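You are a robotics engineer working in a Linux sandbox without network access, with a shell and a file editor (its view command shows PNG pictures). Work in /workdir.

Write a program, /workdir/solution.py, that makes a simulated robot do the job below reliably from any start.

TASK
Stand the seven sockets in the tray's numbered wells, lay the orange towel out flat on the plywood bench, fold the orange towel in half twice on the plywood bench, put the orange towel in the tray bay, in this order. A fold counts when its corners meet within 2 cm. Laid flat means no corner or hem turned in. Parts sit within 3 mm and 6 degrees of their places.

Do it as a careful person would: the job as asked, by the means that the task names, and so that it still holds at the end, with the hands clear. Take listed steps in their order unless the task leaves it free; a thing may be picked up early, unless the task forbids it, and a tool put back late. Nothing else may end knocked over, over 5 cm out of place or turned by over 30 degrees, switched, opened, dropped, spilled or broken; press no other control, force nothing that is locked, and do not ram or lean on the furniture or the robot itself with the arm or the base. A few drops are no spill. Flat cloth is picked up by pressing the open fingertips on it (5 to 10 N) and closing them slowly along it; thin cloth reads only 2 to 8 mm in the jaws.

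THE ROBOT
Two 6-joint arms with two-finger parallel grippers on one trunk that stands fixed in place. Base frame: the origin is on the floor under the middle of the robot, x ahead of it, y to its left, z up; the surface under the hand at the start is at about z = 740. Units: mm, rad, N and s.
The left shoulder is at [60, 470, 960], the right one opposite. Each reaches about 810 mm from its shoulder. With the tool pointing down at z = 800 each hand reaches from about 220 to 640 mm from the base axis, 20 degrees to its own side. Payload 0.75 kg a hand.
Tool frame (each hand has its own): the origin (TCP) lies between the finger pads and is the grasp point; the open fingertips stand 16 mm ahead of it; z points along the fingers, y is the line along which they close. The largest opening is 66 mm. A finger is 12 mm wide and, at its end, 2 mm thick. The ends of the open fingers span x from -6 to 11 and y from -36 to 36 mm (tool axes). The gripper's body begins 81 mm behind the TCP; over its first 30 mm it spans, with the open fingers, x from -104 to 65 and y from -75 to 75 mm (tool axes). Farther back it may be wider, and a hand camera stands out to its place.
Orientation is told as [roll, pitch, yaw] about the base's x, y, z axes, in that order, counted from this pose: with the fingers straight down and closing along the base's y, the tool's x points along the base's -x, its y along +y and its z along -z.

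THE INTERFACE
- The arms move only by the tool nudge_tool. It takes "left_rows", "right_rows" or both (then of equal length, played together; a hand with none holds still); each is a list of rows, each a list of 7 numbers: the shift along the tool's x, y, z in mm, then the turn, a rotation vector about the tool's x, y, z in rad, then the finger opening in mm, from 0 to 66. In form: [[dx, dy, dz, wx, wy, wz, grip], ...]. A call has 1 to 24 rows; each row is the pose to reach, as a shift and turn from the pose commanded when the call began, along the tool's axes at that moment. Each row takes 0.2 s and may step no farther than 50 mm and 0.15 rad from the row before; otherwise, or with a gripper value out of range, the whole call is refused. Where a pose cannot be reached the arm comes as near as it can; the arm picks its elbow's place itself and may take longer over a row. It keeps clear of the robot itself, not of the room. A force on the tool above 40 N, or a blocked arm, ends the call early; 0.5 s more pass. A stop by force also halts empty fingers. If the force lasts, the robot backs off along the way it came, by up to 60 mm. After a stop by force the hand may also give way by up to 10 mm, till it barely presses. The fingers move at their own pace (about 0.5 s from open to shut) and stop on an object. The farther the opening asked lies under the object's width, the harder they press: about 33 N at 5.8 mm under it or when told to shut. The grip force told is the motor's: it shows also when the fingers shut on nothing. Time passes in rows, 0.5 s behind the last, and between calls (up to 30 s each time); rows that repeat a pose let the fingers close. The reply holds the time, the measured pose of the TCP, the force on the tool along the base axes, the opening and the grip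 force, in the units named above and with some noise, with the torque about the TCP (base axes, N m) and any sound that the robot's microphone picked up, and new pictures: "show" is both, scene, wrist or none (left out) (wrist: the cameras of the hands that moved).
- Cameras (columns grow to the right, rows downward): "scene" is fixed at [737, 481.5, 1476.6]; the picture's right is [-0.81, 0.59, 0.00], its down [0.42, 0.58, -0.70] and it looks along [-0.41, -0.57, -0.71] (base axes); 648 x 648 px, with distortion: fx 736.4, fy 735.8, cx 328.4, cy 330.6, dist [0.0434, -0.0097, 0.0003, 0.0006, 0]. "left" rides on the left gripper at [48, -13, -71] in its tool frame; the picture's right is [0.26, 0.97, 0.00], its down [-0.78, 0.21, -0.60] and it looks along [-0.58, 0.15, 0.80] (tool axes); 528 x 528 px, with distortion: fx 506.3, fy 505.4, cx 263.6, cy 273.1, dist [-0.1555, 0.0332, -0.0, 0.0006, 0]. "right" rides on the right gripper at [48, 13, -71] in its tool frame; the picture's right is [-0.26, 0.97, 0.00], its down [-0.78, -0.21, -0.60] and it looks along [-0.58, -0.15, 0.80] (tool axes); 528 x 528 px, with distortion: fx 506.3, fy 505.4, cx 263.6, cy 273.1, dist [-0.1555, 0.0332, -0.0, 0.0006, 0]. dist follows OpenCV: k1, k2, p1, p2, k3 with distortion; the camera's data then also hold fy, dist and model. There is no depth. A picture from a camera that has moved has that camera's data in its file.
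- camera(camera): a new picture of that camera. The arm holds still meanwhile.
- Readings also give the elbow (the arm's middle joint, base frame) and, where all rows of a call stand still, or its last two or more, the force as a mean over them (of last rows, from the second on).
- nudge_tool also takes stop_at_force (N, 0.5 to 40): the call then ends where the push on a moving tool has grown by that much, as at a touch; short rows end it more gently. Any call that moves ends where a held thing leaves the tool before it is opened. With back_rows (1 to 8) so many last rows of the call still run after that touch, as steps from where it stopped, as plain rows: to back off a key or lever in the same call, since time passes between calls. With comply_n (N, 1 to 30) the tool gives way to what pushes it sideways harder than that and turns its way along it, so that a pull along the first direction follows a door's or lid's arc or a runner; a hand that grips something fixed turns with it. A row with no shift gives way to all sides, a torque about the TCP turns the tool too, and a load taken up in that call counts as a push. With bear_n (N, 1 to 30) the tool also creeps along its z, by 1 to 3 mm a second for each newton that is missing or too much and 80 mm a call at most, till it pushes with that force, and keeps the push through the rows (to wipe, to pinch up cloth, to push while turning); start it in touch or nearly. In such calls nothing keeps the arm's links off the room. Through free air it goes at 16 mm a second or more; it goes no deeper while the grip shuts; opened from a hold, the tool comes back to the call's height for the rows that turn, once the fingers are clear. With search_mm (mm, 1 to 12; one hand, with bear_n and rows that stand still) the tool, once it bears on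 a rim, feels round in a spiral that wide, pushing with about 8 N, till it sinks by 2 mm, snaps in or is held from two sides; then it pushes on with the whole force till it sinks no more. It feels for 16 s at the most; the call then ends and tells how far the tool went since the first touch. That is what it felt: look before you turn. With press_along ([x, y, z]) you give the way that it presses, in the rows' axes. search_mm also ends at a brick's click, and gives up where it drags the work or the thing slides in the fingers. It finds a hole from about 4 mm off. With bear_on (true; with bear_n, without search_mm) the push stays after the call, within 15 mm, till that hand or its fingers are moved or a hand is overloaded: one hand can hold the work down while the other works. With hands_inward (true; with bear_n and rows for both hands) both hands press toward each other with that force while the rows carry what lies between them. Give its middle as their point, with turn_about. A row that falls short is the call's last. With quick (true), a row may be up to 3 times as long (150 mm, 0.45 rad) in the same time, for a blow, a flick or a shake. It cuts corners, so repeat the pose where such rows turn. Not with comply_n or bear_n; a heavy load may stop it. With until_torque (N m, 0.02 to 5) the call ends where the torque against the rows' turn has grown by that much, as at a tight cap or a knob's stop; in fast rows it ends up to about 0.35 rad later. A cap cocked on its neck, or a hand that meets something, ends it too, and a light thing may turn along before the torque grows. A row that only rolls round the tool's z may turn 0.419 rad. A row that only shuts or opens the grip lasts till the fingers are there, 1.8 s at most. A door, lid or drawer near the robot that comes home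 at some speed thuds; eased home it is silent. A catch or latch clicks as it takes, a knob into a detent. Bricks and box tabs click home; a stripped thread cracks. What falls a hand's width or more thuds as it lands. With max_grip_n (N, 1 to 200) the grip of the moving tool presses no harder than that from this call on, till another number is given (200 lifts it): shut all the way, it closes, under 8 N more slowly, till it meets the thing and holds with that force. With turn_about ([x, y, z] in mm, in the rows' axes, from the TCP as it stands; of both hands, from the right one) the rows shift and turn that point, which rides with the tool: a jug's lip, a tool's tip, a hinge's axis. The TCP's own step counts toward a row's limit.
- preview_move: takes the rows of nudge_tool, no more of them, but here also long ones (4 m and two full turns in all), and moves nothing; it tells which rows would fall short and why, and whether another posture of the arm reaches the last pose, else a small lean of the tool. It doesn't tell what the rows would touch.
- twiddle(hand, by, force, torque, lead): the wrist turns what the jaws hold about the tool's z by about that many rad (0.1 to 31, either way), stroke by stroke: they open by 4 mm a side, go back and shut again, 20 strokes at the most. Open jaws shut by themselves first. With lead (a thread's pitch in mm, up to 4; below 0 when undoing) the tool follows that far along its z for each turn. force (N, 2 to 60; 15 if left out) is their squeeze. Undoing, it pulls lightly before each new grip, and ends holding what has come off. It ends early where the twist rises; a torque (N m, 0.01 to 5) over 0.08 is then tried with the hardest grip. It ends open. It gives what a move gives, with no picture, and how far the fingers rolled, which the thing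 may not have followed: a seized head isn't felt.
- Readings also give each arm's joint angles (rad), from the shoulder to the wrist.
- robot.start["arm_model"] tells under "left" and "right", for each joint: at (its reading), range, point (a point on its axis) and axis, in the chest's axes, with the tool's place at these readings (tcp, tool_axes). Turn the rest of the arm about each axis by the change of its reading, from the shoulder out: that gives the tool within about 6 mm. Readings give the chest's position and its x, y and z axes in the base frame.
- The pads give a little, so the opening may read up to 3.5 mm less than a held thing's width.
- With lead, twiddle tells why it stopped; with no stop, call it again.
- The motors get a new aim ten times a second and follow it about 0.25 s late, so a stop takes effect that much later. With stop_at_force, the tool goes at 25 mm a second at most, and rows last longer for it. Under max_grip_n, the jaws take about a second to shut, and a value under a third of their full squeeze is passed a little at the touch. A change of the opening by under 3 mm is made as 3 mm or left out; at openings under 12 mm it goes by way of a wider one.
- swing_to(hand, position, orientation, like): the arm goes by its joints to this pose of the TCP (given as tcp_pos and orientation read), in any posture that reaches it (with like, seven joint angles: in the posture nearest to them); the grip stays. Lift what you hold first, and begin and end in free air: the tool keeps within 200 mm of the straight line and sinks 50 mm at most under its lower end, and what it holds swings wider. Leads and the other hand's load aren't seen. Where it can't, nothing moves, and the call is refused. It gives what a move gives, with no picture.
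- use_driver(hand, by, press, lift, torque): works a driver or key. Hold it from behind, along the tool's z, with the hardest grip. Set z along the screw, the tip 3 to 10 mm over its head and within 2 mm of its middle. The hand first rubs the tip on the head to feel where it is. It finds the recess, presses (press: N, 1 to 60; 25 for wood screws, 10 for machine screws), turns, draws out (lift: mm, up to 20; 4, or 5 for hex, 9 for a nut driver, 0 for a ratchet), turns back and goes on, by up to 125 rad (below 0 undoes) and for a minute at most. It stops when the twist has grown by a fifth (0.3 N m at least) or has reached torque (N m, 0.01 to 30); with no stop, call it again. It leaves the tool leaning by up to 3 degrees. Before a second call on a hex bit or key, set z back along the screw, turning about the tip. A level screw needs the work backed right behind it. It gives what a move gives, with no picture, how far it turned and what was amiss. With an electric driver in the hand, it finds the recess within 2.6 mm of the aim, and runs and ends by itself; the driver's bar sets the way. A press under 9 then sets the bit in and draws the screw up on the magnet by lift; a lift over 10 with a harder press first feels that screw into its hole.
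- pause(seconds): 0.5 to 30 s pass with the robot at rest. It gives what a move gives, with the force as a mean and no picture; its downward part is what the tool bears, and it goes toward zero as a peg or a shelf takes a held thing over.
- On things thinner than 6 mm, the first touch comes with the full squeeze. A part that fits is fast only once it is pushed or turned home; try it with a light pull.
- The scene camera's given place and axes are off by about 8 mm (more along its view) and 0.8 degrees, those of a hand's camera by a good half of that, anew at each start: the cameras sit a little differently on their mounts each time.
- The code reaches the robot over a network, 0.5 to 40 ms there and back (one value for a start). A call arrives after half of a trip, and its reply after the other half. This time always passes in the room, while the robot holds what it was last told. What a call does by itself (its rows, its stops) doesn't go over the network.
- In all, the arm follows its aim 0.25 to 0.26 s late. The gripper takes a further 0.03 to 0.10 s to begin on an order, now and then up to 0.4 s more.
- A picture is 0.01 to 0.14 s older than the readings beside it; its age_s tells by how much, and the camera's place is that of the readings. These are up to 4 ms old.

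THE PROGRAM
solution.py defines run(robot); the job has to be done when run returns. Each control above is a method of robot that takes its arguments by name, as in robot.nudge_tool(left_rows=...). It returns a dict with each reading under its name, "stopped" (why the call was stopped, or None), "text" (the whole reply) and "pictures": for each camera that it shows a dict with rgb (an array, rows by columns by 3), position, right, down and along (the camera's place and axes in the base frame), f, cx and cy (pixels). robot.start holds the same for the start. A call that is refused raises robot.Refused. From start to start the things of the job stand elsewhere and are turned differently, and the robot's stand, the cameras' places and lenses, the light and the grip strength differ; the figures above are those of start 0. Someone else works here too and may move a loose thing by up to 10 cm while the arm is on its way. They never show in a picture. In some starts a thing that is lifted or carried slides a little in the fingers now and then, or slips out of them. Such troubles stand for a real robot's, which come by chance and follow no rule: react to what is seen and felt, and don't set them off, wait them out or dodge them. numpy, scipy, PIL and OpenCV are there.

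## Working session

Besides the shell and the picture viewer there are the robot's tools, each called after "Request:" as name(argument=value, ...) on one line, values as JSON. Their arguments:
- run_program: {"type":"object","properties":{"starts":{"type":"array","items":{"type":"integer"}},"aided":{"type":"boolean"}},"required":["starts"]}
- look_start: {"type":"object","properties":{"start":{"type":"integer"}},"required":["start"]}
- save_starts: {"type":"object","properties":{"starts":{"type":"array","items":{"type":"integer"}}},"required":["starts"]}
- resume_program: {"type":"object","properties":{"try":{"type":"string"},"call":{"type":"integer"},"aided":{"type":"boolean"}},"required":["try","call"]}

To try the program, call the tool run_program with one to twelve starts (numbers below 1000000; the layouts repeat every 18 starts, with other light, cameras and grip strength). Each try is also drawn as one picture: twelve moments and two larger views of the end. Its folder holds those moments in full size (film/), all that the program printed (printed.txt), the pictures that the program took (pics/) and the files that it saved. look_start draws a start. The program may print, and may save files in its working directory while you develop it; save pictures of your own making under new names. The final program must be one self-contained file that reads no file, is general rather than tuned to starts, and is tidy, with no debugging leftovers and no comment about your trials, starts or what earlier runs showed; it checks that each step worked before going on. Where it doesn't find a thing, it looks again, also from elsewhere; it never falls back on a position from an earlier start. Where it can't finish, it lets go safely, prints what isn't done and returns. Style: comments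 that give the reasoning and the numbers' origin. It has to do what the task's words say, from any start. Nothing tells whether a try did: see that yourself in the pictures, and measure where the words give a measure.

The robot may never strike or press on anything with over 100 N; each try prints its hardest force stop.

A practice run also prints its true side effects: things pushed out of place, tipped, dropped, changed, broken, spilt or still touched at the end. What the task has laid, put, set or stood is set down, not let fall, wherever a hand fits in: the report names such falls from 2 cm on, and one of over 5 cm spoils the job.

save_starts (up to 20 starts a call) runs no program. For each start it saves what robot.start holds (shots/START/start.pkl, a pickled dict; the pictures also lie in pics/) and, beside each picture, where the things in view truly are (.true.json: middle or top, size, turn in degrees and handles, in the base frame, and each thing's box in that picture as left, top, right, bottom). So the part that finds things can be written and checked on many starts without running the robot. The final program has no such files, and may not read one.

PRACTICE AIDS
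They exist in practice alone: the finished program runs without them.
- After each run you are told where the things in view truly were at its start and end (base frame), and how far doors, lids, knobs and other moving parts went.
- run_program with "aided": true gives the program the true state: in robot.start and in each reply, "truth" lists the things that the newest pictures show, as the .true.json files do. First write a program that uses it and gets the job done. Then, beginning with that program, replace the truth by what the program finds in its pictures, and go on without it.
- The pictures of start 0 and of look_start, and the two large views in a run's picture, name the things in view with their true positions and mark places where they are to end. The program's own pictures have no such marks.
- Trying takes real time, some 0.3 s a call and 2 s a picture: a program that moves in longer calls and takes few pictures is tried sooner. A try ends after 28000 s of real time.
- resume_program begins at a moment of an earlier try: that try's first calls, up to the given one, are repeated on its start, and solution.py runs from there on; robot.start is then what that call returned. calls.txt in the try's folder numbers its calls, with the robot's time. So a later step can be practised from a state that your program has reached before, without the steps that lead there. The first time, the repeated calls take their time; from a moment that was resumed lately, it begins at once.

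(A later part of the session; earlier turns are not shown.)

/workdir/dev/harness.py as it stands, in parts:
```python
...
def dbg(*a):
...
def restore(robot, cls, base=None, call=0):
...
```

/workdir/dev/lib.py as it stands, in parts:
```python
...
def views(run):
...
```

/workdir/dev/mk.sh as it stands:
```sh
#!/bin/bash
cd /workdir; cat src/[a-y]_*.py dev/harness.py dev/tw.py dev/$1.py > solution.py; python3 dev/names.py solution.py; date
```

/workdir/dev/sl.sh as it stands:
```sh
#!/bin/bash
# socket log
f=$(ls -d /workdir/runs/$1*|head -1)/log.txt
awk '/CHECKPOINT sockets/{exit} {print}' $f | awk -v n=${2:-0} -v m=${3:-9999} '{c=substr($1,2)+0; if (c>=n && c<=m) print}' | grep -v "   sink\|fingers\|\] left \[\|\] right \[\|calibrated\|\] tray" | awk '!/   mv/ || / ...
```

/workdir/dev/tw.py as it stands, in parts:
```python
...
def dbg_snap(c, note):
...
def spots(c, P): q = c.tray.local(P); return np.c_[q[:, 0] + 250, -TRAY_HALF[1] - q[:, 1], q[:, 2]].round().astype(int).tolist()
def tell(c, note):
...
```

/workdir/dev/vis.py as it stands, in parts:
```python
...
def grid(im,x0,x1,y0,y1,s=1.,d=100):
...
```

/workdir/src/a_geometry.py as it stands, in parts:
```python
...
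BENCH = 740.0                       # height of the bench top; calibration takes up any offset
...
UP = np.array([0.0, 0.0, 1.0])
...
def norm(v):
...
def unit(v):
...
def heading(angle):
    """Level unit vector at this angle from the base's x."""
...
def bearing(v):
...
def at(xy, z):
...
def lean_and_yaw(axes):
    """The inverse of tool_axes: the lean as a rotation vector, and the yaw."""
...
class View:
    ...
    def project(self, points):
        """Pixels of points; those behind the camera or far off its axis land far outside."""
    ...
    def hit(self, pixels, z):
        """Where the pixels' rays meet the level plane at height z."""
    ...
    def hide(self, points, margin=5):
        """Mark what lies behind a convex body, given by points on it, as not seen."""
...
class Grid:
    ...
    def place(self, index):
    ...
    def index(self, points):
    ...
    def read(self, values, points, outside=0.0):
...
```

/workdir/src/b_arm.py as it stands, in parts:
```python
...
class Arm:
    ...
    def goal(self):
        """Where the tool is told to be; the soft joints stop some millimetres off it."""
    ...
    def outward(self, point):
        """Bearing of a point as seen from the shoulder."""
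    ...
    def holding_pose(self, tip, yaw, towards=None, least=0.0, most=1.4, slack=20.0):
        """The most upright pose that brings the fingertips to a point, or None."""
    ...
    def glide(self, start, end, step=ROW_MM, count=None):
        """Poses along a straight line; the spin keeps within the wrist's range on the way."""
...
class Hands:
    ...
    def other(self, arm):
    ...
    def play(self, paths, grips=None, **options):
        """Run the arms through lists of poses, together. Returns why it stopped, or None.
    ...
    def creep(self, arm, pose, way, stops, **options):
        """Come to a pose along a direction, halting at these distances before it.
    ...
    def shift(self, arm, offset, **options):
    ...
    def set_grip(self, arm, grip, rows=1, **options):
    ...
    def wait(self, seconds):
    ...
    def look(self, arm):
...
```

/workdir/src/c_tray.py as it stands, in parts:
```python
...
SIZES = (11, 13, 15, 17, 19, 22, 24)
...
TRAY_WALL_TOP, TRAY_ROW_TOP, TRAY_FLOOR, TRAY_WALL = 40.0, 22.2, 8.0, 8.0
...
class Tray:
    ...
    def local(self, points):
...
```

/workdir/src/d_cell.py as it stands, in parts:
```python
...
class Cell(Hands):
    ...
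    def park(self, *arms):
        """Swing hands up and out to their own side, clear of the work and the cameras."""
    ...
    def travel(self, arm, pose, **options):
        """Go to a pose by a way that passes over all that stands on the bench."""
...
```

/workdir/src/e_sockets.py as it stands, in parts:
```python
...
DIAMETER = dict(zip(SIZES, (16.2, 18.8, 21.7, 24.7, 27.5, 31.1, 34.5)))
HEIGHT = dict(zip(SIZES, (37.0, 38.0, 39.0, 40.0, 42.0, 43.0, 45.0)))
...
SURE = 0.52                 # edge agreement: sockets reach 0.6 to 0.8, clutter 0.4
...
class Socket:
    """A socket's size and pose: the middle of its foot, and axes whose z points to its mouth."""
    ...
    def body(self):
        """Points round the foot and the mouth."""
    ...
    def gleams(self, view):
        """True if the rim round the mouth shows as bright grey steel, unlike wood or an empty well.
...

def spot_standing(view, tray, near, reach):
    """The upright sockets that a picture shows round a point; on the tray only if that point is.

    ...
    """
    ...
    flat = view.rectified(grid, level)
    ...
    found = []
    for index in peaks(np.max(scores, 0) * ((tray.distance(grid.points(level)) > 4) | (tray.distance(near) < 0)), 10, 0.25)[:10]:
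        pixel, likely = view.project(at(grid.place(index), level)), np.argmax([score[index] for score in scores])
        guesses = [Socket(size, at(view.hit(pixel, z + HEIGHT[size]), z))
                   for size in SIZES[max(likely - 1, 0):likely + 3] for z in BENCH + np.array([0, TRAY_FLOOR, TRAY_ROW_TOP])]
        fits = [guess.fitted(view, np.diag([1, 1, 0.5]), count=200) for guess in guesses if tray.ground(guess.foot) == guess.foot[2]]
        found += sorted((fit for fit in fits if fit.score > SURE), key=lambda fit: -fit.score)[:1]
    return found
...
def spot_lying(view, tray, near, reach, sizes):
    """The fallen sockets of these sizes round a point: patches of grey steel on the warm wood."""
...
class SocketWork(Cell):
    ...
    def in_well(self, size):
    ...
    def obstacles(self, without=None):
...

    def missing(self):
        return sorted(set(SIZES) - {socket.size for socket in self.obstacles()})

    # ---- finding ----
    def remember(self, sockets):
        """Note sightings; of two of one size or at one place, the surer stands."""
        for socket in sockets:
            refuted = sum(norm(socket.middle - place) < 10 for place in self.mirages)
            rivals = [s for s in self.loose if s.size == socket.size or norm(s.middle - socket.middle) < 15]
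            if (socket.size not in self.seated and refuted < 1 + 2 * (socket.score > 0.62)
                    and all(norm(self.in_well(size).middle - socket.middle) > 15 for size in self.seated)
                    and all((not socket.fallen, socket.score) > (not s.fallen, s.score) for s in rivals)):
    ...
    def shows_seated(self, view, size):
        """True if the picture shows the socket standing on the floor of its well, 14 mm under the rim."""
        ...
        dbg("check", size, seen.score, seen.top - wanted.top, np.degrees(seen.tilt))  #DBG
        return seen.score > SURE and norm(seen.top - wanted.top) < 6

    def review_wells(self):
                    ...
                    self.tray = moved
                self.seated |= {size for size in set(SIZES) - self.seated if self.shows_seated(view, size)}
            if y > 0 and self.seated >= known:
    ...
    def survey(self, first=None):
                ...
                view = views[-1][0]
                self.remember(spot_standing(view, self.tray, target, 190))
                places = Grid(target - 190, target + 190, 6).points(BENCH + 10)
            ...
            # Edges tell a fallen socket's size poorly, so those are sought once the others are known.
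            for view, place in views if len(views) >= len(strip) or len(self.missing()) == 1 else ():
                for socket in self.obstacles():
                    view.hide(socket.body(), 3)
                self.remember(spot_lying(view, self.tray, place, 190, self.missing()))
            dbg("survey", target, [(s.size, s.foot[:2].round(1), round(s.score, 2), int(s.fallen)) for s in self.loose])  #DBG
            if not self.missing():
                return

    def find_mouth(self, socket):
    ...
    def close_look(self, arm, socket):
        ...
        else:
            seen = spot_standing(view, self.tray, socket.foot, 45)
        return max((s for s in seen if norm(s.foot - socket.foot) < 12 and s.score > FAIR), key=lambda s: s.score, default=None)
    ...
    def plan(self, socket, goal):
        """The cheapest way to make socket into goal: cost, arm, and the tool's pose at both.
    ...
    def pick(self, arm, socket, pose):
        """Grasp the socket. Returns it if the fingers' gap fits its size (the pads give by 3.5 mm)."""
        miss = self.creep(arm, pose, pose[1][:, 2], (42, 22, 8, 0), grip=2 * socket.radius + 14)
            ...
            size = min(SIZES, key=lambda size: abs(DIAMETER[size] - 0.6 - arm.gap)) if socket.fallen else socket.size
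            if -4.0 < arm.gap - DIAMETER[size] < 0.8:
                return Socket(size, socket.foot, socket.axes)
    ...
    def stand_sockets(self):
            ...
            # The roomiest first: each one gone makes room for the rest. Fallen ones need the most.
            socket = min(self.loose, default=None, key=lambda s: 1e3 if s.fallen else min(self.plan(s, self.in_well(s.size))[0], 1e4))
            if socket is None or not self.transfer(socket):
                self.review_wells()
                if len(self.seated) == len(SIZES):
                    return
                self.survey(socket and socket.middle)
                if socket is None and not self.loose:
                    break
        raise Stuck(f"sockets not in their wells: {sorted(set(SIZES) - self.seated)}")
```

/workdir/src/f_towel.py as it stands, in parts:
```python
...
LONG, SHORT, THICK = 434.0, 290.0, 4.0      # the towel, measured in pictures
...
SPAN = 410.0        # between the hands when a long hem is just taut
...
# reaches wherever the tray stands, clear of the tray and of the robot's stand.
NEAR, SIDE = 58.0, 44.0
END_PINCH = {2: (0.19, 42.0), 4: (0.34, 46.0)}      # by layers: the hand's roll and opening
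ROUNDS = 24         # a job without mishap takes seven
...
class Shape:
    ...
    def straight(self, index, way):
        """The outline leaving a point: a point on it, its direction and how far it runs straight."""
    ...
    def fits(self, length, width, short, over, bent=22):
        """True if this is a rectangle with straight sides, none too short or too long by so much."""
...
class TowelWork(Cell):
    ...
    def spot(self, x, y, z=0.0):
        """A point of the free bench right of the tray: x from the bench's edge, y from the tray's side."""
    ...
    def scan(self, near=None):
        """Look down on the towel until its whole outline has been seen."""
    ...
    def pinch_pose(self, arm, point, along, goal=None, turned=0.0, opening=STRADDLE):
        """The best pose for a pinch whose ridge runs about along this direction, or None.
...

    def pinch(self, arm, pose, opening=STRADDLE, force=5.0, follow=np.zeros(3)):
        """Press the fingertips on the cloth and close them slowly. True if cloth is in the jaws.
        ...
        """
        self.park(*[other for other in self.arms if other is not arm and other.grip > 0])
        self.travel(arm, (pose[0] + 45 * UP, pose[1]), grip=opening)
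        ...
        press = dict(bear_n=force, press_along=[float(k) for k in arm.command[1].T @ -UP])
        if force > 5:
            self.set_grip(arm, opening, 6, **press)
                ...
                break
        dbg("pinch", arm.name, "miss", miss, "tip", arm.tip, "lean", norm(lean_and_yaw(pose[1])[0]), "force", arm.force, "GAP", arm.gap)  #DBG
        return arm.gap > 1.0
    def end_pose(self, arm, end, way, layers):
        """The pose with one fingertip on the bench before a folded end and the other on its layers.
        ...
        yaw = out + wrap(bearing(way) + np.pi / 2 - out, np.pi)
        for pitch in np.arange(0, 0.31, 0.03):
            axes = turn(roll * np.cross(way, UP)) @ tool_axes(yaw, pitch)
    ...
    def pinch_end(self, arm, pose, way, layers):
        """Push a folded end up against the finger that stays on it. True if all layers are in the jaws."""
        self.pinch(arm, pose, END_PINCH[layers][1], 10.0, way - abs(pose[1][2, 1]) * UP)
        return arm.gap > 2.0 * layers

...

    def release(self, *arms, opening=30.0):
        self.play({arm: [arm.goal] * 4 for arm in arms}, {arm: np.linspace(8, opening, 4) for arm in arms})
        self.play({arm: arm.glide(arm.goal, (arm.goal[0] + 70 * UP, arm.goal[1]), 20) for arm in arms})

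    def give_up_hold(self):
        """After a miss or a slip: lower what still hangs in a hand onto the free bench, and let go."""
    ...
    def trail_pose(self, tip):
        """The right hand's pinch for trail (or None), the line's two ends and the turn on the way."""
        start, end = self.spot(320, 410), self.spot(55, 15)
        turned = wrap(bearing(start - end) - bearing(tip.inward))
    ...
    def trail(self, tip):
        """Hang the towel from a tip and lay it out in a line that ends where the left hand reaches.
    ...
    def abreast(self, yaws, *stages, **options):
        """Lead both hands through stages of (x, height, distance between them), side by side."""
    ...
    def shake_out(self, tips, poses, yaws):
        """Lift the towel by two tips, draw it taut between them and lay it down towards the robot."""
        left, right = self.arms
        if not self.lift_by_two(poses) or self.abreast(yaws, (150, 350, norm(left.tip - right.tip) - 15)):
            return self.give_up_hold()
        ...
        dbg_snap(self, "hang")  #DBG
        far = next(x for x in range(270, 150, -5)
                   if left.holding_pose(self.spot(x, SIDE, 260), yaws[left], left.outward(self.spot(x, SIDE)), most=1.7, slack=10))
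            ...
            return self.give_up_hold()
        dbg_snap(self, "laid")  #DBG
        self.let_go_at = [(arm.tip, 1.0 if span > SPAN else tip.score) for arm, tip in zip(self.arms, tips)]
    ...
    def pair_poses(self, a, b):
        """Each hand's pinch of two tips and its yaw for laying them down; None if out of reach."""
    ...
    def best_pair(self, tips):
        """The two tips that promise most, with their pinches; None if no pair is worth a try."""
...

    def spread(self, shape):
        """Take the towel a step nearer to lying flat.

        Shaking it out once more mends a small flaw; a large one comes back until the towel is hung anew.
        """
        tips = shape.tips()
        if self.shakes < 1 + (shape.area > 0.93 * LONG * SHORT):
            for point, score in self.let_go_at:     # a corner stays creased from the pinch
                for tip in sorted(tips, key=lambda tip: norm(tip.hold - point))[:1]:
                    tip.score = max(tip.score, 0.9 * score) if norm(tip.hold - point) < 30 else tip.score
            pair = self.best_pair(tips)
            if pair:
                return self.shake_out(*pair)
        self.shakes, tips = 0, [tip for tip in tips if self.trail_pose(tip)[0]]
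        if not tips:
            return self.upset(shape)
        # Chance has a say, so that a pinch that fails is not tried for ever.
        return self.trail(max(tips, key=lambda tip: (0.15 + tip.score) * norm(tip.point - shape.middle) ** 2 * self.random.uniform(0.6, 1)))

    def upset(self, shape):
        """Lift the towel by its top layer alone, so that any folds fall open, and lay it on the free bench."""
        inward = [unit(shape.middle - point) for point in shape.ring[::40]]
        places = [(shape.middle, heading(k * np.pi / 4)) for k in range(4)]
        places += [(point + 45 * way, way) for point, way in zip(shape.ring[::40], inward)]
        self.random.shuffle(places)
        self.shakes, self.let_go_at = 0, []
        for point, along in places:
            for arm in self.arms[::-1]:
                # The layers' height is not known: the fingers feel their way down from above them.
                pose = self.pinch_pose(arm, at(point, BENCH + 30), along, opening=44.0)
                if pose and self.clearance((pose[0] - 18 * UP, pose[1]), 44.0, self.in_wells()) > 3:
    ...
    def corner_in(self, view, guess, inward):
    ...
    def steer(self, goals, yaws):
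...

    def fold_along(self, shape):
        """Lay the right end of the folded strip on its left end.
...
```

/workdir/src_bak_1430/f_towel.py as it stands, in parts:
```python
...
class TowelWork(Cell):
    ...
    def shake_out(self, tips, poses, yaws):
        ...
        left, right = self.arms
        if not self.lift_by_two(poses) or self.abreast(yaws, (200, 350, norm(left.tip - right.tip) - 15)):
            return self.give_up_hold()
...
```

```bash
cd /workdir/dev && awk '{c=substr($1,2)+0; if (c>=164 && c<=174) print}' ../runs/039_start18/log.txt | cut -c1-260; for s in 21 23; do echo == $s; ./sl.sh 039_start$s 38 9999 130 | grep -v "in hand\|pick miss\|close (\|check\|patch" | head -30; grep SOCKETS ../runs/039_start$s/log.txt; done; grep -H "force on the tool" ../runs/039_*/log.txt | sed 's/.*039_start//; s/goal-p.*F \[/F [/; s/(the readings.*//' | cut -c1-200
```

```text
[164 211s] check 19 0.71 [-1.4  1.3 -0.2] 1.08
[164 211s] TRANSFER 15 [297.8 208.8 740. ] [0. 0. 1.] to [405.5 178.  748. ] [0. 0. 1.] left
[165 214s]    mv l tip [294.1 217.1 819.4] goal-p [-1.5  2.2 -3.9] rot [ 0.5  0.4 -0. ] F [1.1 0.1 0.6] gap 66.00  
[166 214s] close (15, array([-0.9,  0.1, -0.1]), np.float64(0.7132336274108487))
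[167 215s]    mv l tip [295.5 215.8 795.5] goal-p [-3.6  2.  -4.9] rot [ 0.8  0.7 -0.3] F [0.2 0.3 2.2] gap 36.00  
[168 217s]    mv l tip [293.4 214.2 773.2] goal-p [-1.8  0.1 -3.1] rot [ 0.5  0.4 -0.2] F [ 0.6 -0.1  1.5] gap 36.00  
[169 218s]    mv l tip [294.8 211.9 760.5] goal-p [-0.3 -1.8 -2.5] rot [-0.3 -0.  -0.2] F [-0.7  1.8  0.2] gap 36.00  
[170 218s]    mv l tip [296.7 206.3 752.9] goal-p [ 0.1  0.1 -2. ] rot [ 0.2 -0.1  0.3] F [-1.6  1.8  0.3] gap 36.00  
[170 218s] pick miss [-0.4 -1.9 -0.5]
[171 220s]    mv l tip [297.6 206.7 752.7] goal-p [-0.6 -0.3 -1.8] rot [ 0.1  0.1 -0.2] F [-0.8  0.6  0.8] gap 0.00  
[172 221s]    mv l tip [298.1 206.9 752.7] goal-p [-1.1 -0.5 -1.8] rot [ 0.   0.2 -0.2] F [-0.9  1.   0.8] gap 36.00  
[173 222s]    mv l tip [290.9 216.5 818.9] goal-p [-0.4  2.8  2.1] rot [0.2 0.1 0.2] F [ 1.1 -2.5 -1.4] gap 36.00  
[174 227s]    mv l tip [398.8  62.4 973.7] goal-p [-0.5 -0.7 -1.5] rot [ 0.4  0.3 -0.3] F [-2.7  4.6 -0.8] gap 66.00  
== 21
[38 70s] survey [335.1 252.3 770. ] [(15, ([273.5, 301.7]), (0.69), 0), (17, ([335.2, 155.2]), (0.7), 0), (19, ([322.7, 230.5]), (
[40 72s] survey [335.2 92.3 770. ] [(15, ([273.5, 301.7]), (0.69), 0), (19, ([322.7, 230.5]), (0.75), 0), (13, ([327.5, 52.3]), (0
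[43 78s] survey [335.3 -67.7 770. ] [(15, ([273.5, 301.7]), (0.69), 0), (19, ([322.7, 230.5]), (0.75), 0), (17, ([335.9, 154.6]), 
[43 78s] TRANSFER 24 [360.5 -69.6 739.8] [0. 0. 1.] to [406.3 11.1 748. ] [0. 0. 1.] left
[66 107s] TRANSFER 13 [325.8 51.5 739.9] [0. 0. 1.] to [406.8 211.8 748. ] [0. 0. 1.] left
[88 131s] TRANSFER 17 [335.9 154.6 739.9] [0. 0. 1.] to [405.7 141.3 748. ] [0. 0. 1.] left
[110 155s] TRANSFER 22 [317.5 -3.2 739.9] [0. 0. 1.] to [406.3 58.3 748. ] [0. 0. 1.] left
[133 179s] TRANSFER 19 [322.7 230.5 739.8] [0. 0. 1.] to [406.9 101.2 748. ] [0. 0. 1.] left
[155 202s] TRANSFER 11 [292.8 90.3 739.9] [0. 0. 1.] to [406.5 243.7 748. ] [0. 0. 1.] left
[177 225s] TRANSFER 15 [273.5 301.7 739.8] [0. 0. 1.] to [405.7 178.4 748. ] [0. 0. 1.] left
[185 236s] mv l tip [380.2 203. 827.7] gap 0.00 stopped in row 9 (left hand): the held thing left the tool
[187 239s] review 52 [0.5 -0.4 0. ]
[189 242s] review 75 [0.4 -0.4 0. ]
[192 244s] SOCKETS 11:1.7/0 13:1.1/0 15:131.9/90 17:1.5/0 19:1.8/0 22:1.7/0 24:1.3/0 [502.0, 123.0, 760.0] -90.00
[780 1568s] SOCKETS 11:1.7/0 13:1.1/0 15:131.9/90 17:1.5/0 19:1.8/0 22:1.7/0 24:1.3/0 [502.0, 123.0, 760.0] -90.00
== 23
[38 69s] survey [335.2 296.7 770. ] [(17, ([322.5, 307.1]), (0.77), 0), (19, ([336.7, 203.3]), (0.71), 0)]
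[40 72s] survey [334.6 136.7 770. ] [(17, ([322.5, 307.1]), (0.77), 0), (13, ([326.6, 145.4]), (0.76), 0), (15, ([280.6, 180.6]), 
[43 78s] survey [334. -23.3 770. ] [(17, ([322.5, 307.1]), (0.77), 0), (13, ([326.6, 145.4]), (0.76), 0), (15, ([280.6, 180.6]), (
[43 78s] TRANSFER 24 [308.2 -36.1 739.9] [0. 0. 1.] to [405.3 55.2 748. ] [0. 0. 1.] left
[67 108s] TRANSFER 11 [398. -42.7 739.9] [0. 0. 1.] to [406.2 286.6 748. ] [0. 0. 1.] left
[90 133s] TRANSFER 22 [316.6 89.6 740.1] [0. 0. 1.] to [406.6 101.5 748. ] [0. 0. 1.] left
[92 137s] close None
[94 143s] review 146 [-1. -0.1 0. ]
[96 145s] review 147 [-0.7 0.3 0. ]
[99 150s] SOCKETS 11:1.2/0 13:136.9/0 15:131.9/0 17:147.9/0 19:90.3/0 22:123.7/0 24:1.3/0 [502.0, 173.0, 760.0] -90.00
[627 1427s] SOCKETS 11:1.2/0 13:136.9/0 15:131.9/0 17:147.9/0 19:90.3/0 22:876.0/90 24:1.3/0 [502.0, 173.0, 760.0] -90.00
20/log.txt:[648 1214s]    mv r tip [ 364.8 -487.4  740.3] F [0.1 0.4 2.2] gap 51.20 stopped in row 8 (right hand): the force on the tool passed its limit at 40 N 
21/log.txt:[363 638s]    mv r tip [ 467.8 -427.3  737.1] F [-2.  -0.1  6.9] gap 51.50 stopped in row 8 (right hand): the force on the tool passed its limit at 40 N 
23/log.txt:[125 206s]    mv l tip [321.    2.4 766.4] F [ 0.4 -3.   2.7] gap 65.90 stopped in row 2 (left hand): the force on the tool passed its limit at 42 N 
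23/log.txt:[457 999s]    mv l tip [279.6  21.  782.5] F [ 1.2 -0.3  2.4] gap 65.90 stopped in row 3 (left hand): the force on the tool passed its limit at 49 N 
23/log.txt:[459 1001s]    mv l tip [280.5  19.2 782.7] F [ 0.2 -0.9  2.1] gap 66.00 stopped in row 1 (left hand): the force on the tool passed its limit at 40 N 
23/log.txt:[500 1086s]    mv r tip [319.2  -9.4 781.9] F [ 0.  -1.6  1.7] gap 65.70 stopped in row 3 (right hand): the force on the tool passed its limit at 43 N 
23/log.txt:[543 1165s]    mv r tip [273.4  16.5 739.6] F [-0.6  0.4  0. ] gap 16.40 stopped in row 6 (right hand): the force on the tool passed its limit at 40 N 
25/log.txt:[257 331s]    mv r tip [ 360.8 -299.5  739.3] F [ 1.  -0.8  1.3] gap 55.20 stopped in row 8 (right hand): the force on the tool passed its limit at 40 N 
25/log.txt:[308 452s]    mv r tip [ 300.5 -640.8  738.2] F [ 2.4 -2.   5.4] gap 44.40 stopped in row 10 (right hand): the force on the tool passed its limit at 40 N 
29/log.txt:[441 752s]    mv r tip [ 506.2 -385.6  737. ] F [ 0.1 -0.1  5.5] gap 8.10 stopped in row 15 (right hand): the force on the tool passed its limit at 40 N 
32/log.txt:[569 1126s]    mv r tip [ 338.3 -487.8  737.7] F [-2.3  0.2  0.2] gap 43.20 stopped in row 10 (right hand): the force on the tool passed its limit at 40 N 
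```

```bash
cd /workdir/runs && python3 - <<'EOF'
import glob,re,numpy as np
D=dict(zip((11,13,15,17,19,22,24),(16.2, 18.8, 21.7, 24.7, 27.5, 31.1, 34.5)))
for f in sorted(glob.glob('03[69]_*/log.txt')):
    L=open(f).read().split('\n'); out=[]
    for i,l in enumerate(L):
        m=re.search(r'TRANSFER (\d+)',l)
        if m: z=int(m.group(1))
        if 'pick miss' in l:
            g=re.search(r'gap ([\d.]+)',L[i+1]); out.append(f'{z}:{float(g.group(1))-D[z]:.1f}')
    print(f[:12],' '.join(out))
EOF
```

```text
036_start11/ 19:-0.4 15:-0.8 13:-1.0 22:-1.0 17:-0.9 11:-1.1 24:-0.6
036_start13/ 11:-0.9 22:-0.5 15:-0.6 24:-0.8 17:-0.9 19:-0.3 13:-0.8
036_start14/ 24:-0.1 11:-0.8 19:-0.1 13:-0.8 22:-1.0 17:-0.4 15:-0.9
036_start3/l 13:-0.4 24:-0.3 22:-0.4 17:-0.4 19:-0.1 11:-1.0 15:-0.6
036_start4/l 24:-0.8 15:-0.5 11:-1.1 22:-1.0 17:-0.8 13:-0.4 19:-1.0
036_start5/l 24:-1.2 11:-0.5 22:-0.7 17:-0.9 19:-0.2 15:-0.5 13:-1.1
036_start6/l 24:-0.3 15:-0.7 22:-0.6 11:-0.9 17:-0.5 19:-0.1 13:-0.7
036_start7/l 19:-0.6 11:-1.2 11:-0.9 24:-0.2 22:-0.2 17:-0.6 15:-0.3 13:-1.1 13:-1.1
039_start18/ 24:-0.7 17:-0.6 11:-0.8 22:-1.1 19:-0.3 15:-21.7
039_start19/ 19:0.0 24:-0.3 17:-1.0
039_start20/ 11:-1.0 22:-0.2 19:-0.1 17:-0.5 24:-0.6 15:-1.1 13:-1.0
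039_start21/ 24:-0.6 13:-0.6 17:-0.3 22:-0.4 19:-0.3 11:-1.0 15:-0.8
039_start23/ 24:-1.0 11:-0.4
039_start24/ 15:-0.4 24:-0.3 22:-0.6 11:-0.8 17:-0.9 19:-0.1 13:-0.9
039_start25/ 22:0.0 11:-0.8 19:-0.1 24:-0.5 17:-0.5 15:-0.3 13:-1.1 13:-1.1
039_start27/ 
039_start29/ 22:0.0 19:-0.1 15:-1.0 13:-0.7 17:-0.6 11:-1.0 24:-0.1
039_start31/ 22:-0.4 11:-1.1 15:-0.6 17:-0.7 19:-0.4 24:-1.1 13:-0.8
039_start32/ 24:-0.3 11:-1.1 22:-1.2 19:-0.2 15:-0.8 17:-0.6 13:-0.8
039_start33/ 22:-0.5 17:-0.5 15:-0.8 19:-0.4 24:-0.4 13:-0.5 11:-0.8 11:-0.8
```

```bash
cd /workdir && python3 - <<'EOF'
p='src/e_sockets.py'; s=open(p).read()
def rep(a,b):
    global s
    assert s.count(a)==1,(s.count(a),a); s=s.replace(a,b)
rep('''def spot_standing(view, tray, near, reach):
    """The upright sockets that a picture shows round a point; on the tray only if that point is.''','''def spot_standing(view, tray, near, reach, sizes):
    """The upright sockets of these sizes round a point; on the tray only if that point is.''')
rep('''        pixel, likely = view.project(at(grid.place(index), level)), np.argmax([score[index] for score in scores])
        guesses = [Socket(size, at(view.hit(pixel, z + HEIGHT[size]), z))
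                   for size in SIZES[max(likely - 1, 0):likely + 3] for z in BENCH + np.array([0, TRAY_FLOOR, TRAY_ROW_TOP])]
''','''        pixel, likely = view.project(at(grid.place(index), level)), SIZES[np.argmax([score[index] for score in scores])]
        guesses = [Socket(size, at(view.hit(pixel, z + HEIGHT[size]), z))
                   for size in sizes if size >= likely - 3 for z in BENCH + np.array([0, TRAY_FLOOR, TRAY_ROW_TOP])]
''')
rep("if fit.score > SURE), key=lambda fit: -fit.score)[:1]","if fit.score > SURE and fit.gleams(view)), key=lambda fit: -fit.score)[:1]")
rep('''    def missing(self):
        return sorted(set(SIZES) - {socket.size for socket in self.obstacles()})
''','''    def unseated(self):
        return sorted(set(SIZES) - self.seated)
''')
rep('''        """Note sightings; of two of one size or at one place, the surer stands."""
        for socket in sockets:
            refuted = sum(norm(socket.middle - place) < 10 for place in self.mirages)
            rivals = [s for s in self.loose if s.size == socket.size or norm(s.middle - socket.middle) < 15]
            if (socket.size not in self.seated and refuted < 1 + 2 * (socket.score > 0.62)
''','''        """Note sightings; of two at one place, the surer stands. A size may be one off until seen close."""
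        for socket in sockets:
            refuted = sum(norm(socket.middle - place) < 10 for place in self.mirages)
            rivals = [s for s in self.loose if norm(s.middle - socket.middle) < 15 or (s.fallen and s.size == socket.size)]
            if (refuted < 1 + 2 * (socket.score > 0.62)
''')
rep("return seen.score > SURE and norm(seen.top - wanted.top) < 6","return seen.score > SURE and norm(seen.top - wanted.top) < 6 and seen.gleams(view)")
rep("self.seated |= {size for size in set(SIZES) - self.seated if self.shows_seated(view, size)}","self.seated |= {size for size in self.unseated() if self.shows_seated(view, size)}")
rep("self.remember(spot_standing(view, self.tray, target, 190))","self.remember(spot_standing(view, self.tray, target, 190, self.unseated()))")
rep('''            for view, place in views if len(views) >= len(strip) or len(self.missing()) == 1 else ():
                for socket in self.obstacles():
                    view.hide(socket.body(), 3)
                self.remember(spot_lying(view, self.tray, place, 190, self.missing()))
''','''            for view, place in views if len(views) >= len(strip) or len(self.obstacles()) == len(SIZES) - 1 else ():
                for socket in self.obstacles():
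                    view.hide(socket.body(), 3)
                self.remember(spot_lying(view, self.tray, place, 190, set(SIZES) - {s.size for s in self.obstacles()}))
''')
rep('''            if not self.missing():
                return
''','''            if len(self.obstacles()) >= len(SIZES):
                return
''')
rep("seen = spot_standing(view, self.tray, socket.foot, 45)","seen = spot_standing(view, self.tray, socket.foot, 45, self.unseated())")
rep('''Returns it if the fingers' gap fits its size (the pads give by 3.5 mm)."""''','''Returns it if the fingers' gap fits its size (the pads give by about 0.6 mm)."""''')
rep("if -4.0 < arm.gap - DIAMETER[size] < 0.8:","if abs(DIAMETER[size] - 0.6 - arm.gap) < 1.4:")
rep('''            socket = min(self.loose, default=None, key=lambda s: 1e3 if s.fallen else min(self.plan(s, self.in_well(s.size))[0], 1e4))
''','''            socket = min((s for s in self.loose if s.size not in self.seated), default=None,
                         key=lambda s: 1e3 if s.fallen else min(self.plan(s, self.in_well(s.size))[0], 1e4))
''')
rep('''                if len(self.seated) == len(SIZES):
                    return
''','''                if not self.unseated():
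                    return
''')
rep('{sorted(set(SIZES) - self.seated)}','{self.unseated()}')
open(p,'w').write(s)
EOF
cd dev; cat zc.py; python3 - <<'EOF'
from lib import *
for r,lo,hi in (('039_start31',376,398),('039_start21',576,602),('039_start20',321,346)):
    print(r,[(v.call,v.cam[0],v.tag) for v in views(r) if lo<=v.call<=hi])
EOF
```

```text
from lib import *
# zc.py ncols width RUN:call[:corner idx]... zoom round the true corners
n=int(sys.argv[1]); W=float(sys.argv[2]); w=1584//n; ims=[]; cache={}
for a in sys.argv[3:]:
    r,k,*rest=a.split(':')
    if r not in cache: cache[r]={v.call:v for v in views(r)}
    v=cache[r][int(k)]; t=v.truth['orange towel']; C=np.array([mine(v,p) for p in t['own_corners']])
    m=C[[int(i) for i in (rest[0] if rest else '0123')]].mean(0)
    c=v.project(m); px=int(W*v.focal[0]/norm(m-v.pos))
    im=cv2.getRectSubPix(v.rgb,(px,px),tuple(map(float,c))); o=c-(px-1)/2
    im=cv2.resize(im,(w,w),interpolation=cv2.INTER_CUBIC)
    for p,col in zip(C,((0,255,0),(0,255,255),(255,255,255),(0,0,255))): dots(im,v,p[None],col,40,w/px,o)
    ims.append(label(im,f'{r[:3]} {k} {v.cam} {v.tag} d={norm(m-v.pos):.0f}'))
while len(ims)%n: ims.append(ims[0]*0)
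cv2.imwrite('/tmp/o.png',np.vstack([np.hstack(ims[i:i+n]) for i in range(0,len(ims),n)])[...,::-1])
039_start31 [(377, 's', 'tell'), (379, 'l', 'fold_across'), (380, 'r', 'fold_across'), (382, 'l', 'fold_across'), (383, 'r', 'fold_across'), (385, 's', 'tell'), (388, 's', 'tell'), (391, 'r', 'scan'), (393, 'r', 'scan'), (394, 's', 'tell'), (396, 'r', 'closeups'), (398, 'r', 'closeups')]
039_start21 [(577, 's', 'tell'), (579, 'l', 'fold_across'), (580, 'r', 'fold_across'), (582, 'l', 'fold_across'), (583, 'r', 'fold_across'), (585, 's', 'tell'), (588, 's', 'tell'), (591, 'r', 'scan'), (593, 'r', 'scan'), (597, 'r', 'scan'), (598, 's', 'tell'), (600, 'r', 'closeups')]
039_start20 [(322, 's', 'tell'), (324, 'l', 'fold_across'), (325, 'r', 'fold_across'), (327, 'l', 'fold_across'), (328, 'r', 'fold_across'), (330, 's', 'tell'), (333, 's', 'tell'), (336, 'r', 'scan'), (338, 'r', 'scan'), (342, 'r', 'scan'), (343, 's', 'tell'), (345, 'r', 'closeups')]
```

```bash
cd /workdir/dev; python3 zc.py 5 200 039_start31:377:23 039_start31:382:23 039_start31:385:23 039_start31:388:23 039_start31:396:23 039_start21:577:23 039_start21:582:23 039_start21:585:23 039_start21:588:23 039_start21:600:23 039_start20:322:23 039_start20:327:23 039_start20:330:23 039_start20:333:23 039_start20:345:23; grep -h "   mv" ../runs/039_start31/log.txt | awk '{c=substr($1,2)+0; if (c>=381 && c<=388) print}' | cut -c1-170
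```

```text
[381 639s]    mv l tip [ 348.9 -103.   765.8] goal-p [ 3.2  4.9 -5.6] rot [0.8 0.1 0.3] F [ 1.3 -4.   0.4] gap 3.80  
[381 639s]    mv r tip [ 345.3 -508.2  764.9] goal-p [-2.8  0.2 -2.7] rot [ 0.   0.2 -0.2] F [0.9 1.8 0.8] gap 2.90  
[384 640s]    mv l tip [ 324.9 -100.6  757. ] goal-p [ 2.2  4.5 -7.6] rot [1.1 0.3 0.6] F [-2.   1.8  0.6] gap 3.80  
[384 640s]    mv r tip [ 318.  -504.8  751.6] goal-p [-1.6 -1.   0.8] rot [-0.1 -0.4 -0.2] F [ 2.2  1.5 -1.1] gap 2.90  
[386 647s]    mv l tip [326.5 -98.9 755.1] goal-p [ 0.7  3.  -5.6] rot [0.6 0.1 0.1] F [-2.7  4.1  0.3] gap 30.00  
[386 647s]    mv r tip [ 317.2 -507.2  751.8] goal-p [-0.7  1.4  0.6] rot [-0.  -0.3  0.2] F [ 0.7 -0.1 -0.4] gap 30.20  
[387 648s]    mv l tip [323.  -91.3 801.5] goal-p [ 3.9 -4.1 17.9] rot [-1.2 -0.8  0.3] F [ 0.3 -1.2 -1.7] gap 30.00  
[387 648s]    mv r tip [ 311.9 -506.7  819.7] goal-p [4.5 1.  2.7] rot [-0.1 -0.6  0.1] F [-1.2  0.5 -1.7] gap 30.20  
```

View /tmp/o.png

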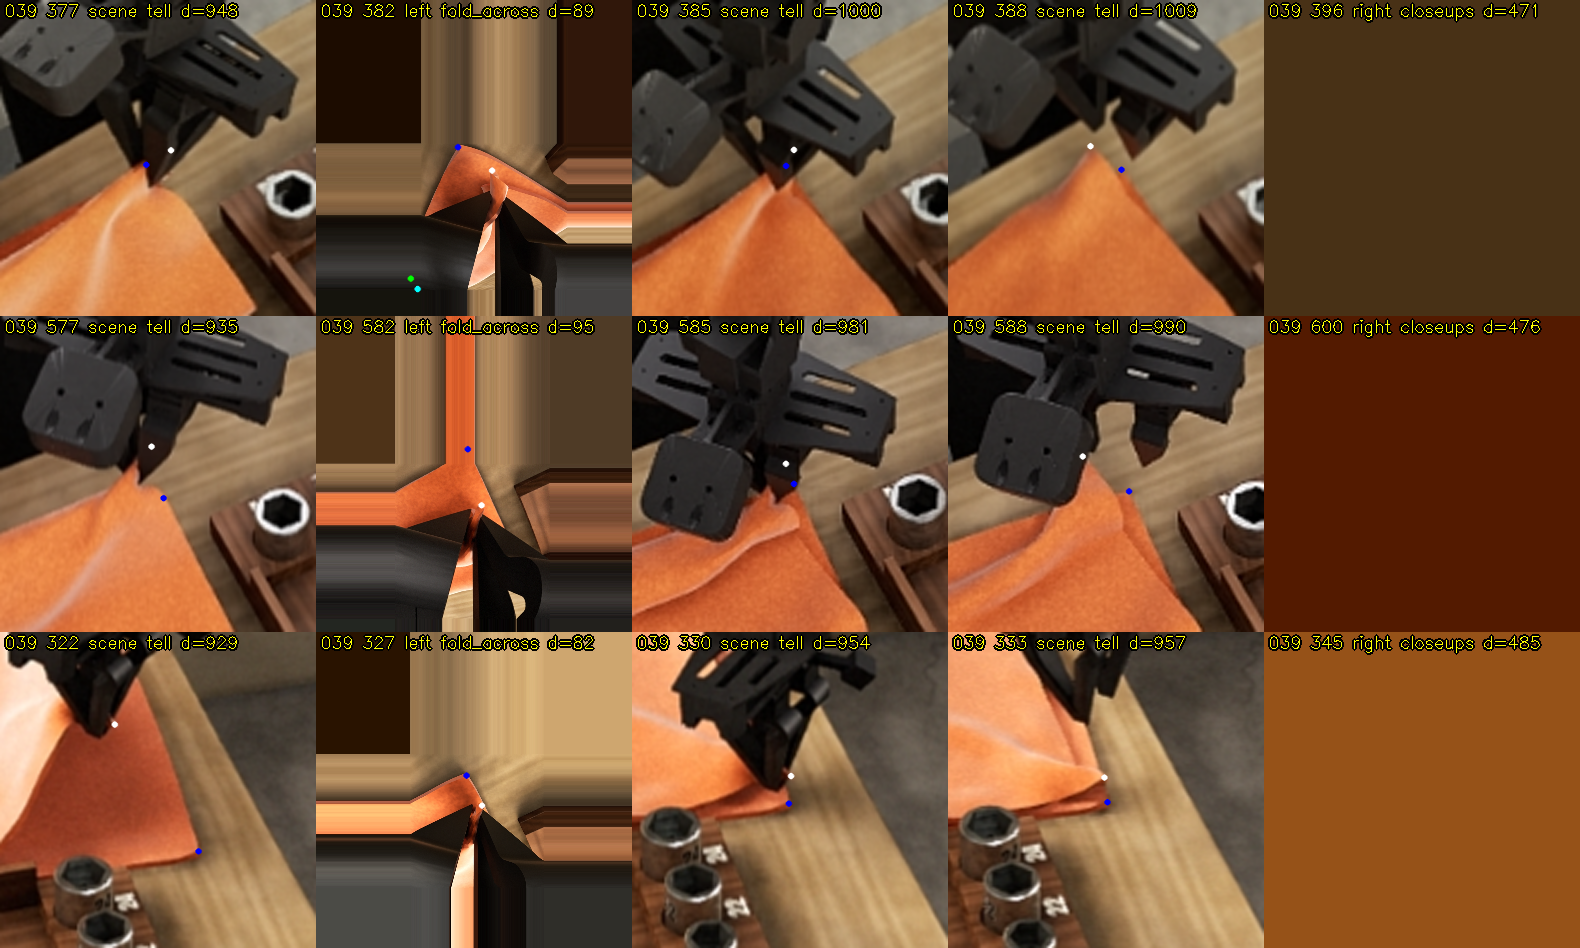

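```bash
cd /workdir && python3 - <<'EOF'
p='src/f_towel.py'; s=open(p).read()
def rep(a,b):
    global s
    assert s.count(a)==1,(s.count(a),a); s=s.replace(a,b)
rep("NEAR, SIDE = 58.0, 44.0","NEAR, SIDE = 62.0, 44.0")
rep("END_PINCH = {2: (0.19, 42.0), 4: (0.34, 46.0)}","END_PINCH = {1: (0.1, 42.0), 2: (0.19, 42.0), 4: (0.34, 46.0)}")
a=s.index("        far = next(x for x in range(270, 150, -5)"); b=s.index('        dbg_snap(self, "laid")')
s=s[:a]+'''        # Touching down as far ahead as the left hand reaches leaves a way to drag the free hem straight.
        far = next(x for x in range(390, 150, -5)
                   if left.holding_pose(self.spot(x, SIDE, 260), yaws[left], left.outward(self.spot(x, SIDE)), most=1.7, slack=10))
        stages = (far, 320), (far, 270), (far - 25, 215), (NEAR + 40, 45), (NEAR, 10)
        if self.abreast(yaws, *[(x, z, span) for x, z in stages]):
            return self.give_up_hold()
'''+s[b:]
rep("self.abreast(yaws, (150, 350, norm","self.abreast(yaws, (200, 350, norm")
rep("start, end = self.spot(320, 410), self.spot(55, 15)","start, end = self.spot(385, 425), self.spot(55, 15)")
rep('''        for pitch in np.arange(0, 0.31, 0.03):''','''        for pitch in np.arange(0, 0.76 if layers == 1 else 0.31, 0.03):''')
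rep("return arm.gap > 2.0 * layers","return arm.gap > 2.0 * layers - (layers == 1)")
rep('''    def release(self, *arms, opening=30.0):
        self.play({arm: [arm.goal] * 4 for arm in arms}, {arm: np.linspace(8, opening, 4) for arm in arms})
''','''    def release(self, *arms, opening=30.0, follow=np.zeros(3)):
        """Open the fingers and raise the hands, which move by follow for each millimetre that a finger opens."""
        grips = np.linspace(8, opening, 4)
        self.play({arm: [(arm.goal[0] + (grip - 4) / 2 * follow, arm.goal[1]) for grip in grips] for arm in arms},
                  {arm: grips for arm in arms})
''')
rep('''    def upset(self, shape):''','''    def slide(self, shape):
        """Draw the open towel, by its leading side, to where both hands reach its near hem."""
        a, b = (tip.point for tip in shape.corners()[:2])
        arm, way = self.right, self.spot(42, SIDE + SPAN / 2) - (a + b) / 2
        lead = shape.ring[((shape.ring - shape.middle) @ way / np.linalg.norm(shape.ring - shape.middle, axis=1)).argmax()]
        poses = (self.pinch_pose(arm, point, point - arm.shoulder, opening=20.0) for point in np.linspace(lead - 35 * unit(way), shape.middle, 6))
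        pose = next((pose for pose in poses if pose), None)
        if pose is None:
            return self.upset(shape)
        press = self.touch(arm, pose, 20.0, 5.0)
        self.set_grip(arm, 20.0, 6, **press)
        self.play({arm: arm.glide(arm.goal, (arm.goal[0] + way, arm.goal[1]), 8)}, **press)
        self.shift(arm, 70 * UP, step=20)

    def upset(self, shape):''')
a=s.index("        self.park(*[other for other in self.arms if other is not arm and other.grip > 0])"); b=s.index("        if force > 5:")
s=s[:a]+"        press = self.touch(arm, pose, opening, force)\n"+s[b:]
rep('''    def pinch(self, arm, pose,''','''    def touch(self, arm, pose, opening, force):
        """Bring the fingertips just over the cloth. Returns the options that press them down on it."""
        self.park(*[other for other in self.arms if other is not arm and other.grip > 0])
        self.travel(arm, (pose[0] + 45 * UP, pose[1]), grip=opening)
        miss = self.creep(arm, (pose[0] + 3 * UP, pose[1]), -UP, (20, 8, 0))
        dbg("touch miss", miss)  #DBG
        return dict(bear_n=force, press_along=[float(k) for k in arm.command[1].T @ -UP])

    def pinch(self, arm, pose,''')
rep('dbg("pinch", arm.name, "miss", miss, "tip"','dbg("pinch", arm.name, "tip"')
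a=s.index("    def spread(self, shape):"); b=s.index("    def slide(self, shape):")
s=s[:a]+'''    def spread(self, shape):
        """Take the towel a step nearer to lying flat.

        Shaking it out once more mends a small flaw; a large one comes back until the towel is hung anew.
        """
        tips, corners, nearly = shape.tips(), shape.corners(), shape.area > 0.8 * LONG * SHORT
        if nearly and self.shakes < 3 and norm(corners[0].point - corners[1].point) > SHORT + 60:
            plan = self.pair_poses(*corners[:2])
            if plan and not shape.fits(LONG, SHORT, 16, 12):
                return self.shake_out(corners[:2], *plan)
            self.shakes += 0.5
            return self.slide(shape)
        if not self.shakes:
            for point, score in self.let_go_at:     # a corner stays creased from the pinch
                for tip in sorted(tips, key=lambda tip: norm(tip.hold - point))[:1]:
                    tip.score = max(tip.score, 0.9 * score) if norm(tip.hold - point) < 30 else tip.score
            pair = self.best_pair(tips)
            if pair:
                return self.shake_out(*pair)
        # Folded on a diagonal, the towel opens only by its upper layer's long hem. Hung from its far
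        # right corner, it comes to lie so that the hands reach that hem.
        favoured = unit(self.spot(1, 1) - self.spot(0, 0)) * bool(self.shakes)
        self.shakes, tips = 0, [tip for tip in tips if self.trail_pose(tip)[0]]
        if not tips:
            return self.upset(shape)
        # Chance has a say, so that a pinch that fails is not tried for ever.
        return self.trail(max(tips, key=lambda tip: (0.15 + tip.score) * norm(tip.point - shape.middle) ** 2
                              * np.exp(2 * unit(tip.point - shape.middle) @ favoured) * self.random.uniform(0.6, 1)))

'''+s[b:]
rep('''    def fold_along(self, shape):''','''    def hem_poses(self, shape):
        """Each hand's pinch of the near hem, close to its corner; None if out of reach."""
        a, b = (tip.point for tip in shape.corners()[:2])
        poses = {}
        for arm, point in ((self.left, a + P['in'] * unit(b - a)), (self.right, b + P['in'] * unit(a - b))):
            point = shape.ring[np.linalg.norm(shape.ring - point, axis=1).argmin()]
            poses[arm] = self.tray.local(point)[0] > -250 + 14 and self.end_pose(arm, point, np.cross(UP, unit(b - a)), 1)
        return poses if all(poses.values()) else None

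    def fold_across_b(self, shape):
        a, b = (tip.point for tip in shape.corners()[:2])
        poses, way = self.hem_poses(shape), np.cross(UP, unit(b - a))
        ahead, leftward = heading(self.tray.yaw), heading(self.tray.yaw + np.pi / 2)
        yaws = {arm: lean_and_yaw(poses[arm][1])[1] + self.tray.yaw - bearing(way) for arm in self.arms}
        if not all(self.pinch_end(arm, poses[arm], way, 1) for arm in self.arms):
            return self.give_up_hold()
        tell(self, 'f1 pinched')  #DBG
        for arm in self.arms: self.look(arm)  #DBG
        span = norm(self.left.tip - self.right.tip) + P['taut']
        # Lowered behind the bench's edge and drawn over it, the free hem cannot tuck under.
        for stages in (((60, 150), (-25, 300)), ((-25, 200),), ((60, 190), (172, 165)), ((172, 115), (137, 100))):
            if self.abreast(yaws, *[(x, z, span) for x, z in stages]):
                return self.give_up_hold()
            self.wait(0.7)      # lets the swing die down
        tell(self, 'f1 drawn')  #DBG
        corners = {arm: self.spot(42, SIDE + span / 2 - arm.side * LONG / 2, THICK) for arm in self.arms}
        for short, height in ((70, 42), (52, 26), (P['dx'], P['dz'])):
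            if self.steer({arm: self.spot((corner - self.spot(0, 0)) @ ahead + short, SIDE + span * (arm is self.right) - P['dy'], THICK + height)
                           for arm, corner in corners.items()}, yaws):
                return self.give_up_hold()
            if short > 50:
                corners = {arm: self.corner_in(self.look(arm), corners[arm], ahead - arm.side * leftward) for arm in self.arms}
                dbg('corners', spots(self, np.array(list(corners.values()))))  #DBG
        tell(self, 'f1 over')  #DBG
        self.release(*self.arms, opening=44.0, follow=-ahead)
        tell(self, 'f1 released')  #DBG

    def fold_along(self, shape):''')
open(p,'w').write(s)
EOF
cat > dev/t14.py <<'EOF'
P = {'hold': 60, 'in': 25, 'taut': 4, 'dx': 30, 'dz': 13, 'dy': 3}
def closeups(c, shape, before, stage): pass
def experiment(robot):
    c = restore(robot, Job); c.loose = []; c.mirages = []; c.shakes = 0; c.random = np.random.default_rng(0)
    shape = c.scan(c.spot(170, 230)); tell(c, 'flat')
    if not c.hem_poses(shape):
        c.slide(shape); shape = c.scan(c.spot(170, 230)); tell(c, 'slid')
    c.fold_across_b(shape)
    shape = c.scan(c.spot(120, 240)); tell(c, 'RESULT1')
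    c.fold_along(shape)
    shape = c.scan(c.spot(120, 140)); tell(c, 'RESULT2')
EOF
dev/mk.sh t14 && python3 -c "import solution"
```

```text
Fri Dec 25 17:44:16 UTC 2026
```

Request:
resume_program(try="022_start1", call=272, aided=true)

```text
start 1: the program ran to its end; ended at 580 s after 93 calls; force stops 1, the hardest at 40 N; side effects: none; picture: runs/040_start1/film.png
truly, at the start (base frame, mm): eleven millimetre socket middle [325.0, -152.0, 758.0], turned 41.0 degrees; thirteen millimetre socket middle [272.0, 320.0, 759.0], turned -174.0 degrees; fifteen millimetre socket middle [273.0, 426.0, 760.0], turned 55.0 degrees; seventeen millimetre socket middle [322.0, 289.0, 760.0], turned 128.0 degrees; nineteen millimetre socket middle [371.0, 16.0, 761.0], turned -147.0 degrees; twenty-two millimetre socket middle [329.0, 212.0, 762.0], turned 25.0 degrees; twenty-four millimetre socket middle [307.0, 53.0, 762.0], turned 67.0 degrees; orange towel middle [518.0, -94.0, 760.0], its own corners [[552.0, -121.0, 743.0], [616.0, -29.0, 743.0], [364.0, -40.0, 743.0], [504.0, -233.0, 749.0]], 28% lying open; plywood bench top [600.0, 60.0, 740.0], turned 90.0 degrees; tray bay top [527.0, 223.0, 748.0], turned -90.0 degrees; call-out tray middle [502.0, 223.0, 760.0], turned -90.0 degrees
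truly, at the end (base frame, mm): eleven millimetre socket middle [401.0, 344.0, 766.0], turned 45.0 degrees; thirteen millimetre socket middle [402.0, 312.0, 767.0], turned -163.0 degrees; fifteen millimetre socket middle [403.0, 279.0, 768.0], turned 2.0 degrees; seventeen millimetre socket middle [402.0, 242.0, 768.0], turned 121.0 degrees; nineteen millimetre socket middle [402.0, 202.0, 769.0], turned -124.0 degrees; twenty-two millimetre socket middle [403.0, 159.0, 770.0], turned 19.0 degrees; twenty-four millimetre socket middle [401.0, 113.0, 770.0], turned 77.0 degrees; orange towel middle [328.0, -40.0, 750.0], its own corners [[243.0, 62.0, 747.0], [308.0, 73.0, 759.0], [285.0, 66.0, 749.0], [239.0, 73.0, 738.0]], 31% lying open; plywood bench top [600.0, 60.0, 740.0], turned 90.0 degrees; tray bay top [527.0, 223.0, 748.0], turned -90.0 degrees; red tape gun middle [459.0, 469.0, 769.0], turned 2.0 degrees; call-out tray middle [501.0, 223.0, 760.0], turned -90.0 degrees; brown carton right bottom flap middle [370.0, 640.0, 744.0], turned to -0.0 degrees (shut 90.0, open 0.0); brown carton right wall middle [455.0, 640.0, 744.0], turned to 2.0 degrees (shut 90.0, open 0.0); brown carton back bottom flap middle [366.0, 675.0, 751.0], turned to 0.0 degrees (shut 90.0, open 0.0); brown carton back wall middle [455.0, 675.0, 751.0], turned to 178.0 degrees (shut 90.0, open 0.0)
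truly, parts that move: brown carton right bottom flap turns from 90 (shut) to 0 (open) degrees: -0 at the start, -0 to -0 on the way, -0 at the end; brown carton right wall turns from 90 (shut) to 0 (open) degrees: 2 at the start, 2 to 2 on the way, 2 at the end; brown carton back bottom flap turns from 90 (shut) to 0 (open) degrees: 0 at the start, 0 to 0 on the way, 0 at the end; brown carton right top flap turns from 90 (shut) to 0 (open) degrees: -0 at the start, -0 to -0 on the way, -0 at the end; brown carton back wall turns from 90 (shut) to 0 (open) degrees: 178 at the start, 178 to 178 on the way, 178 at the end
```

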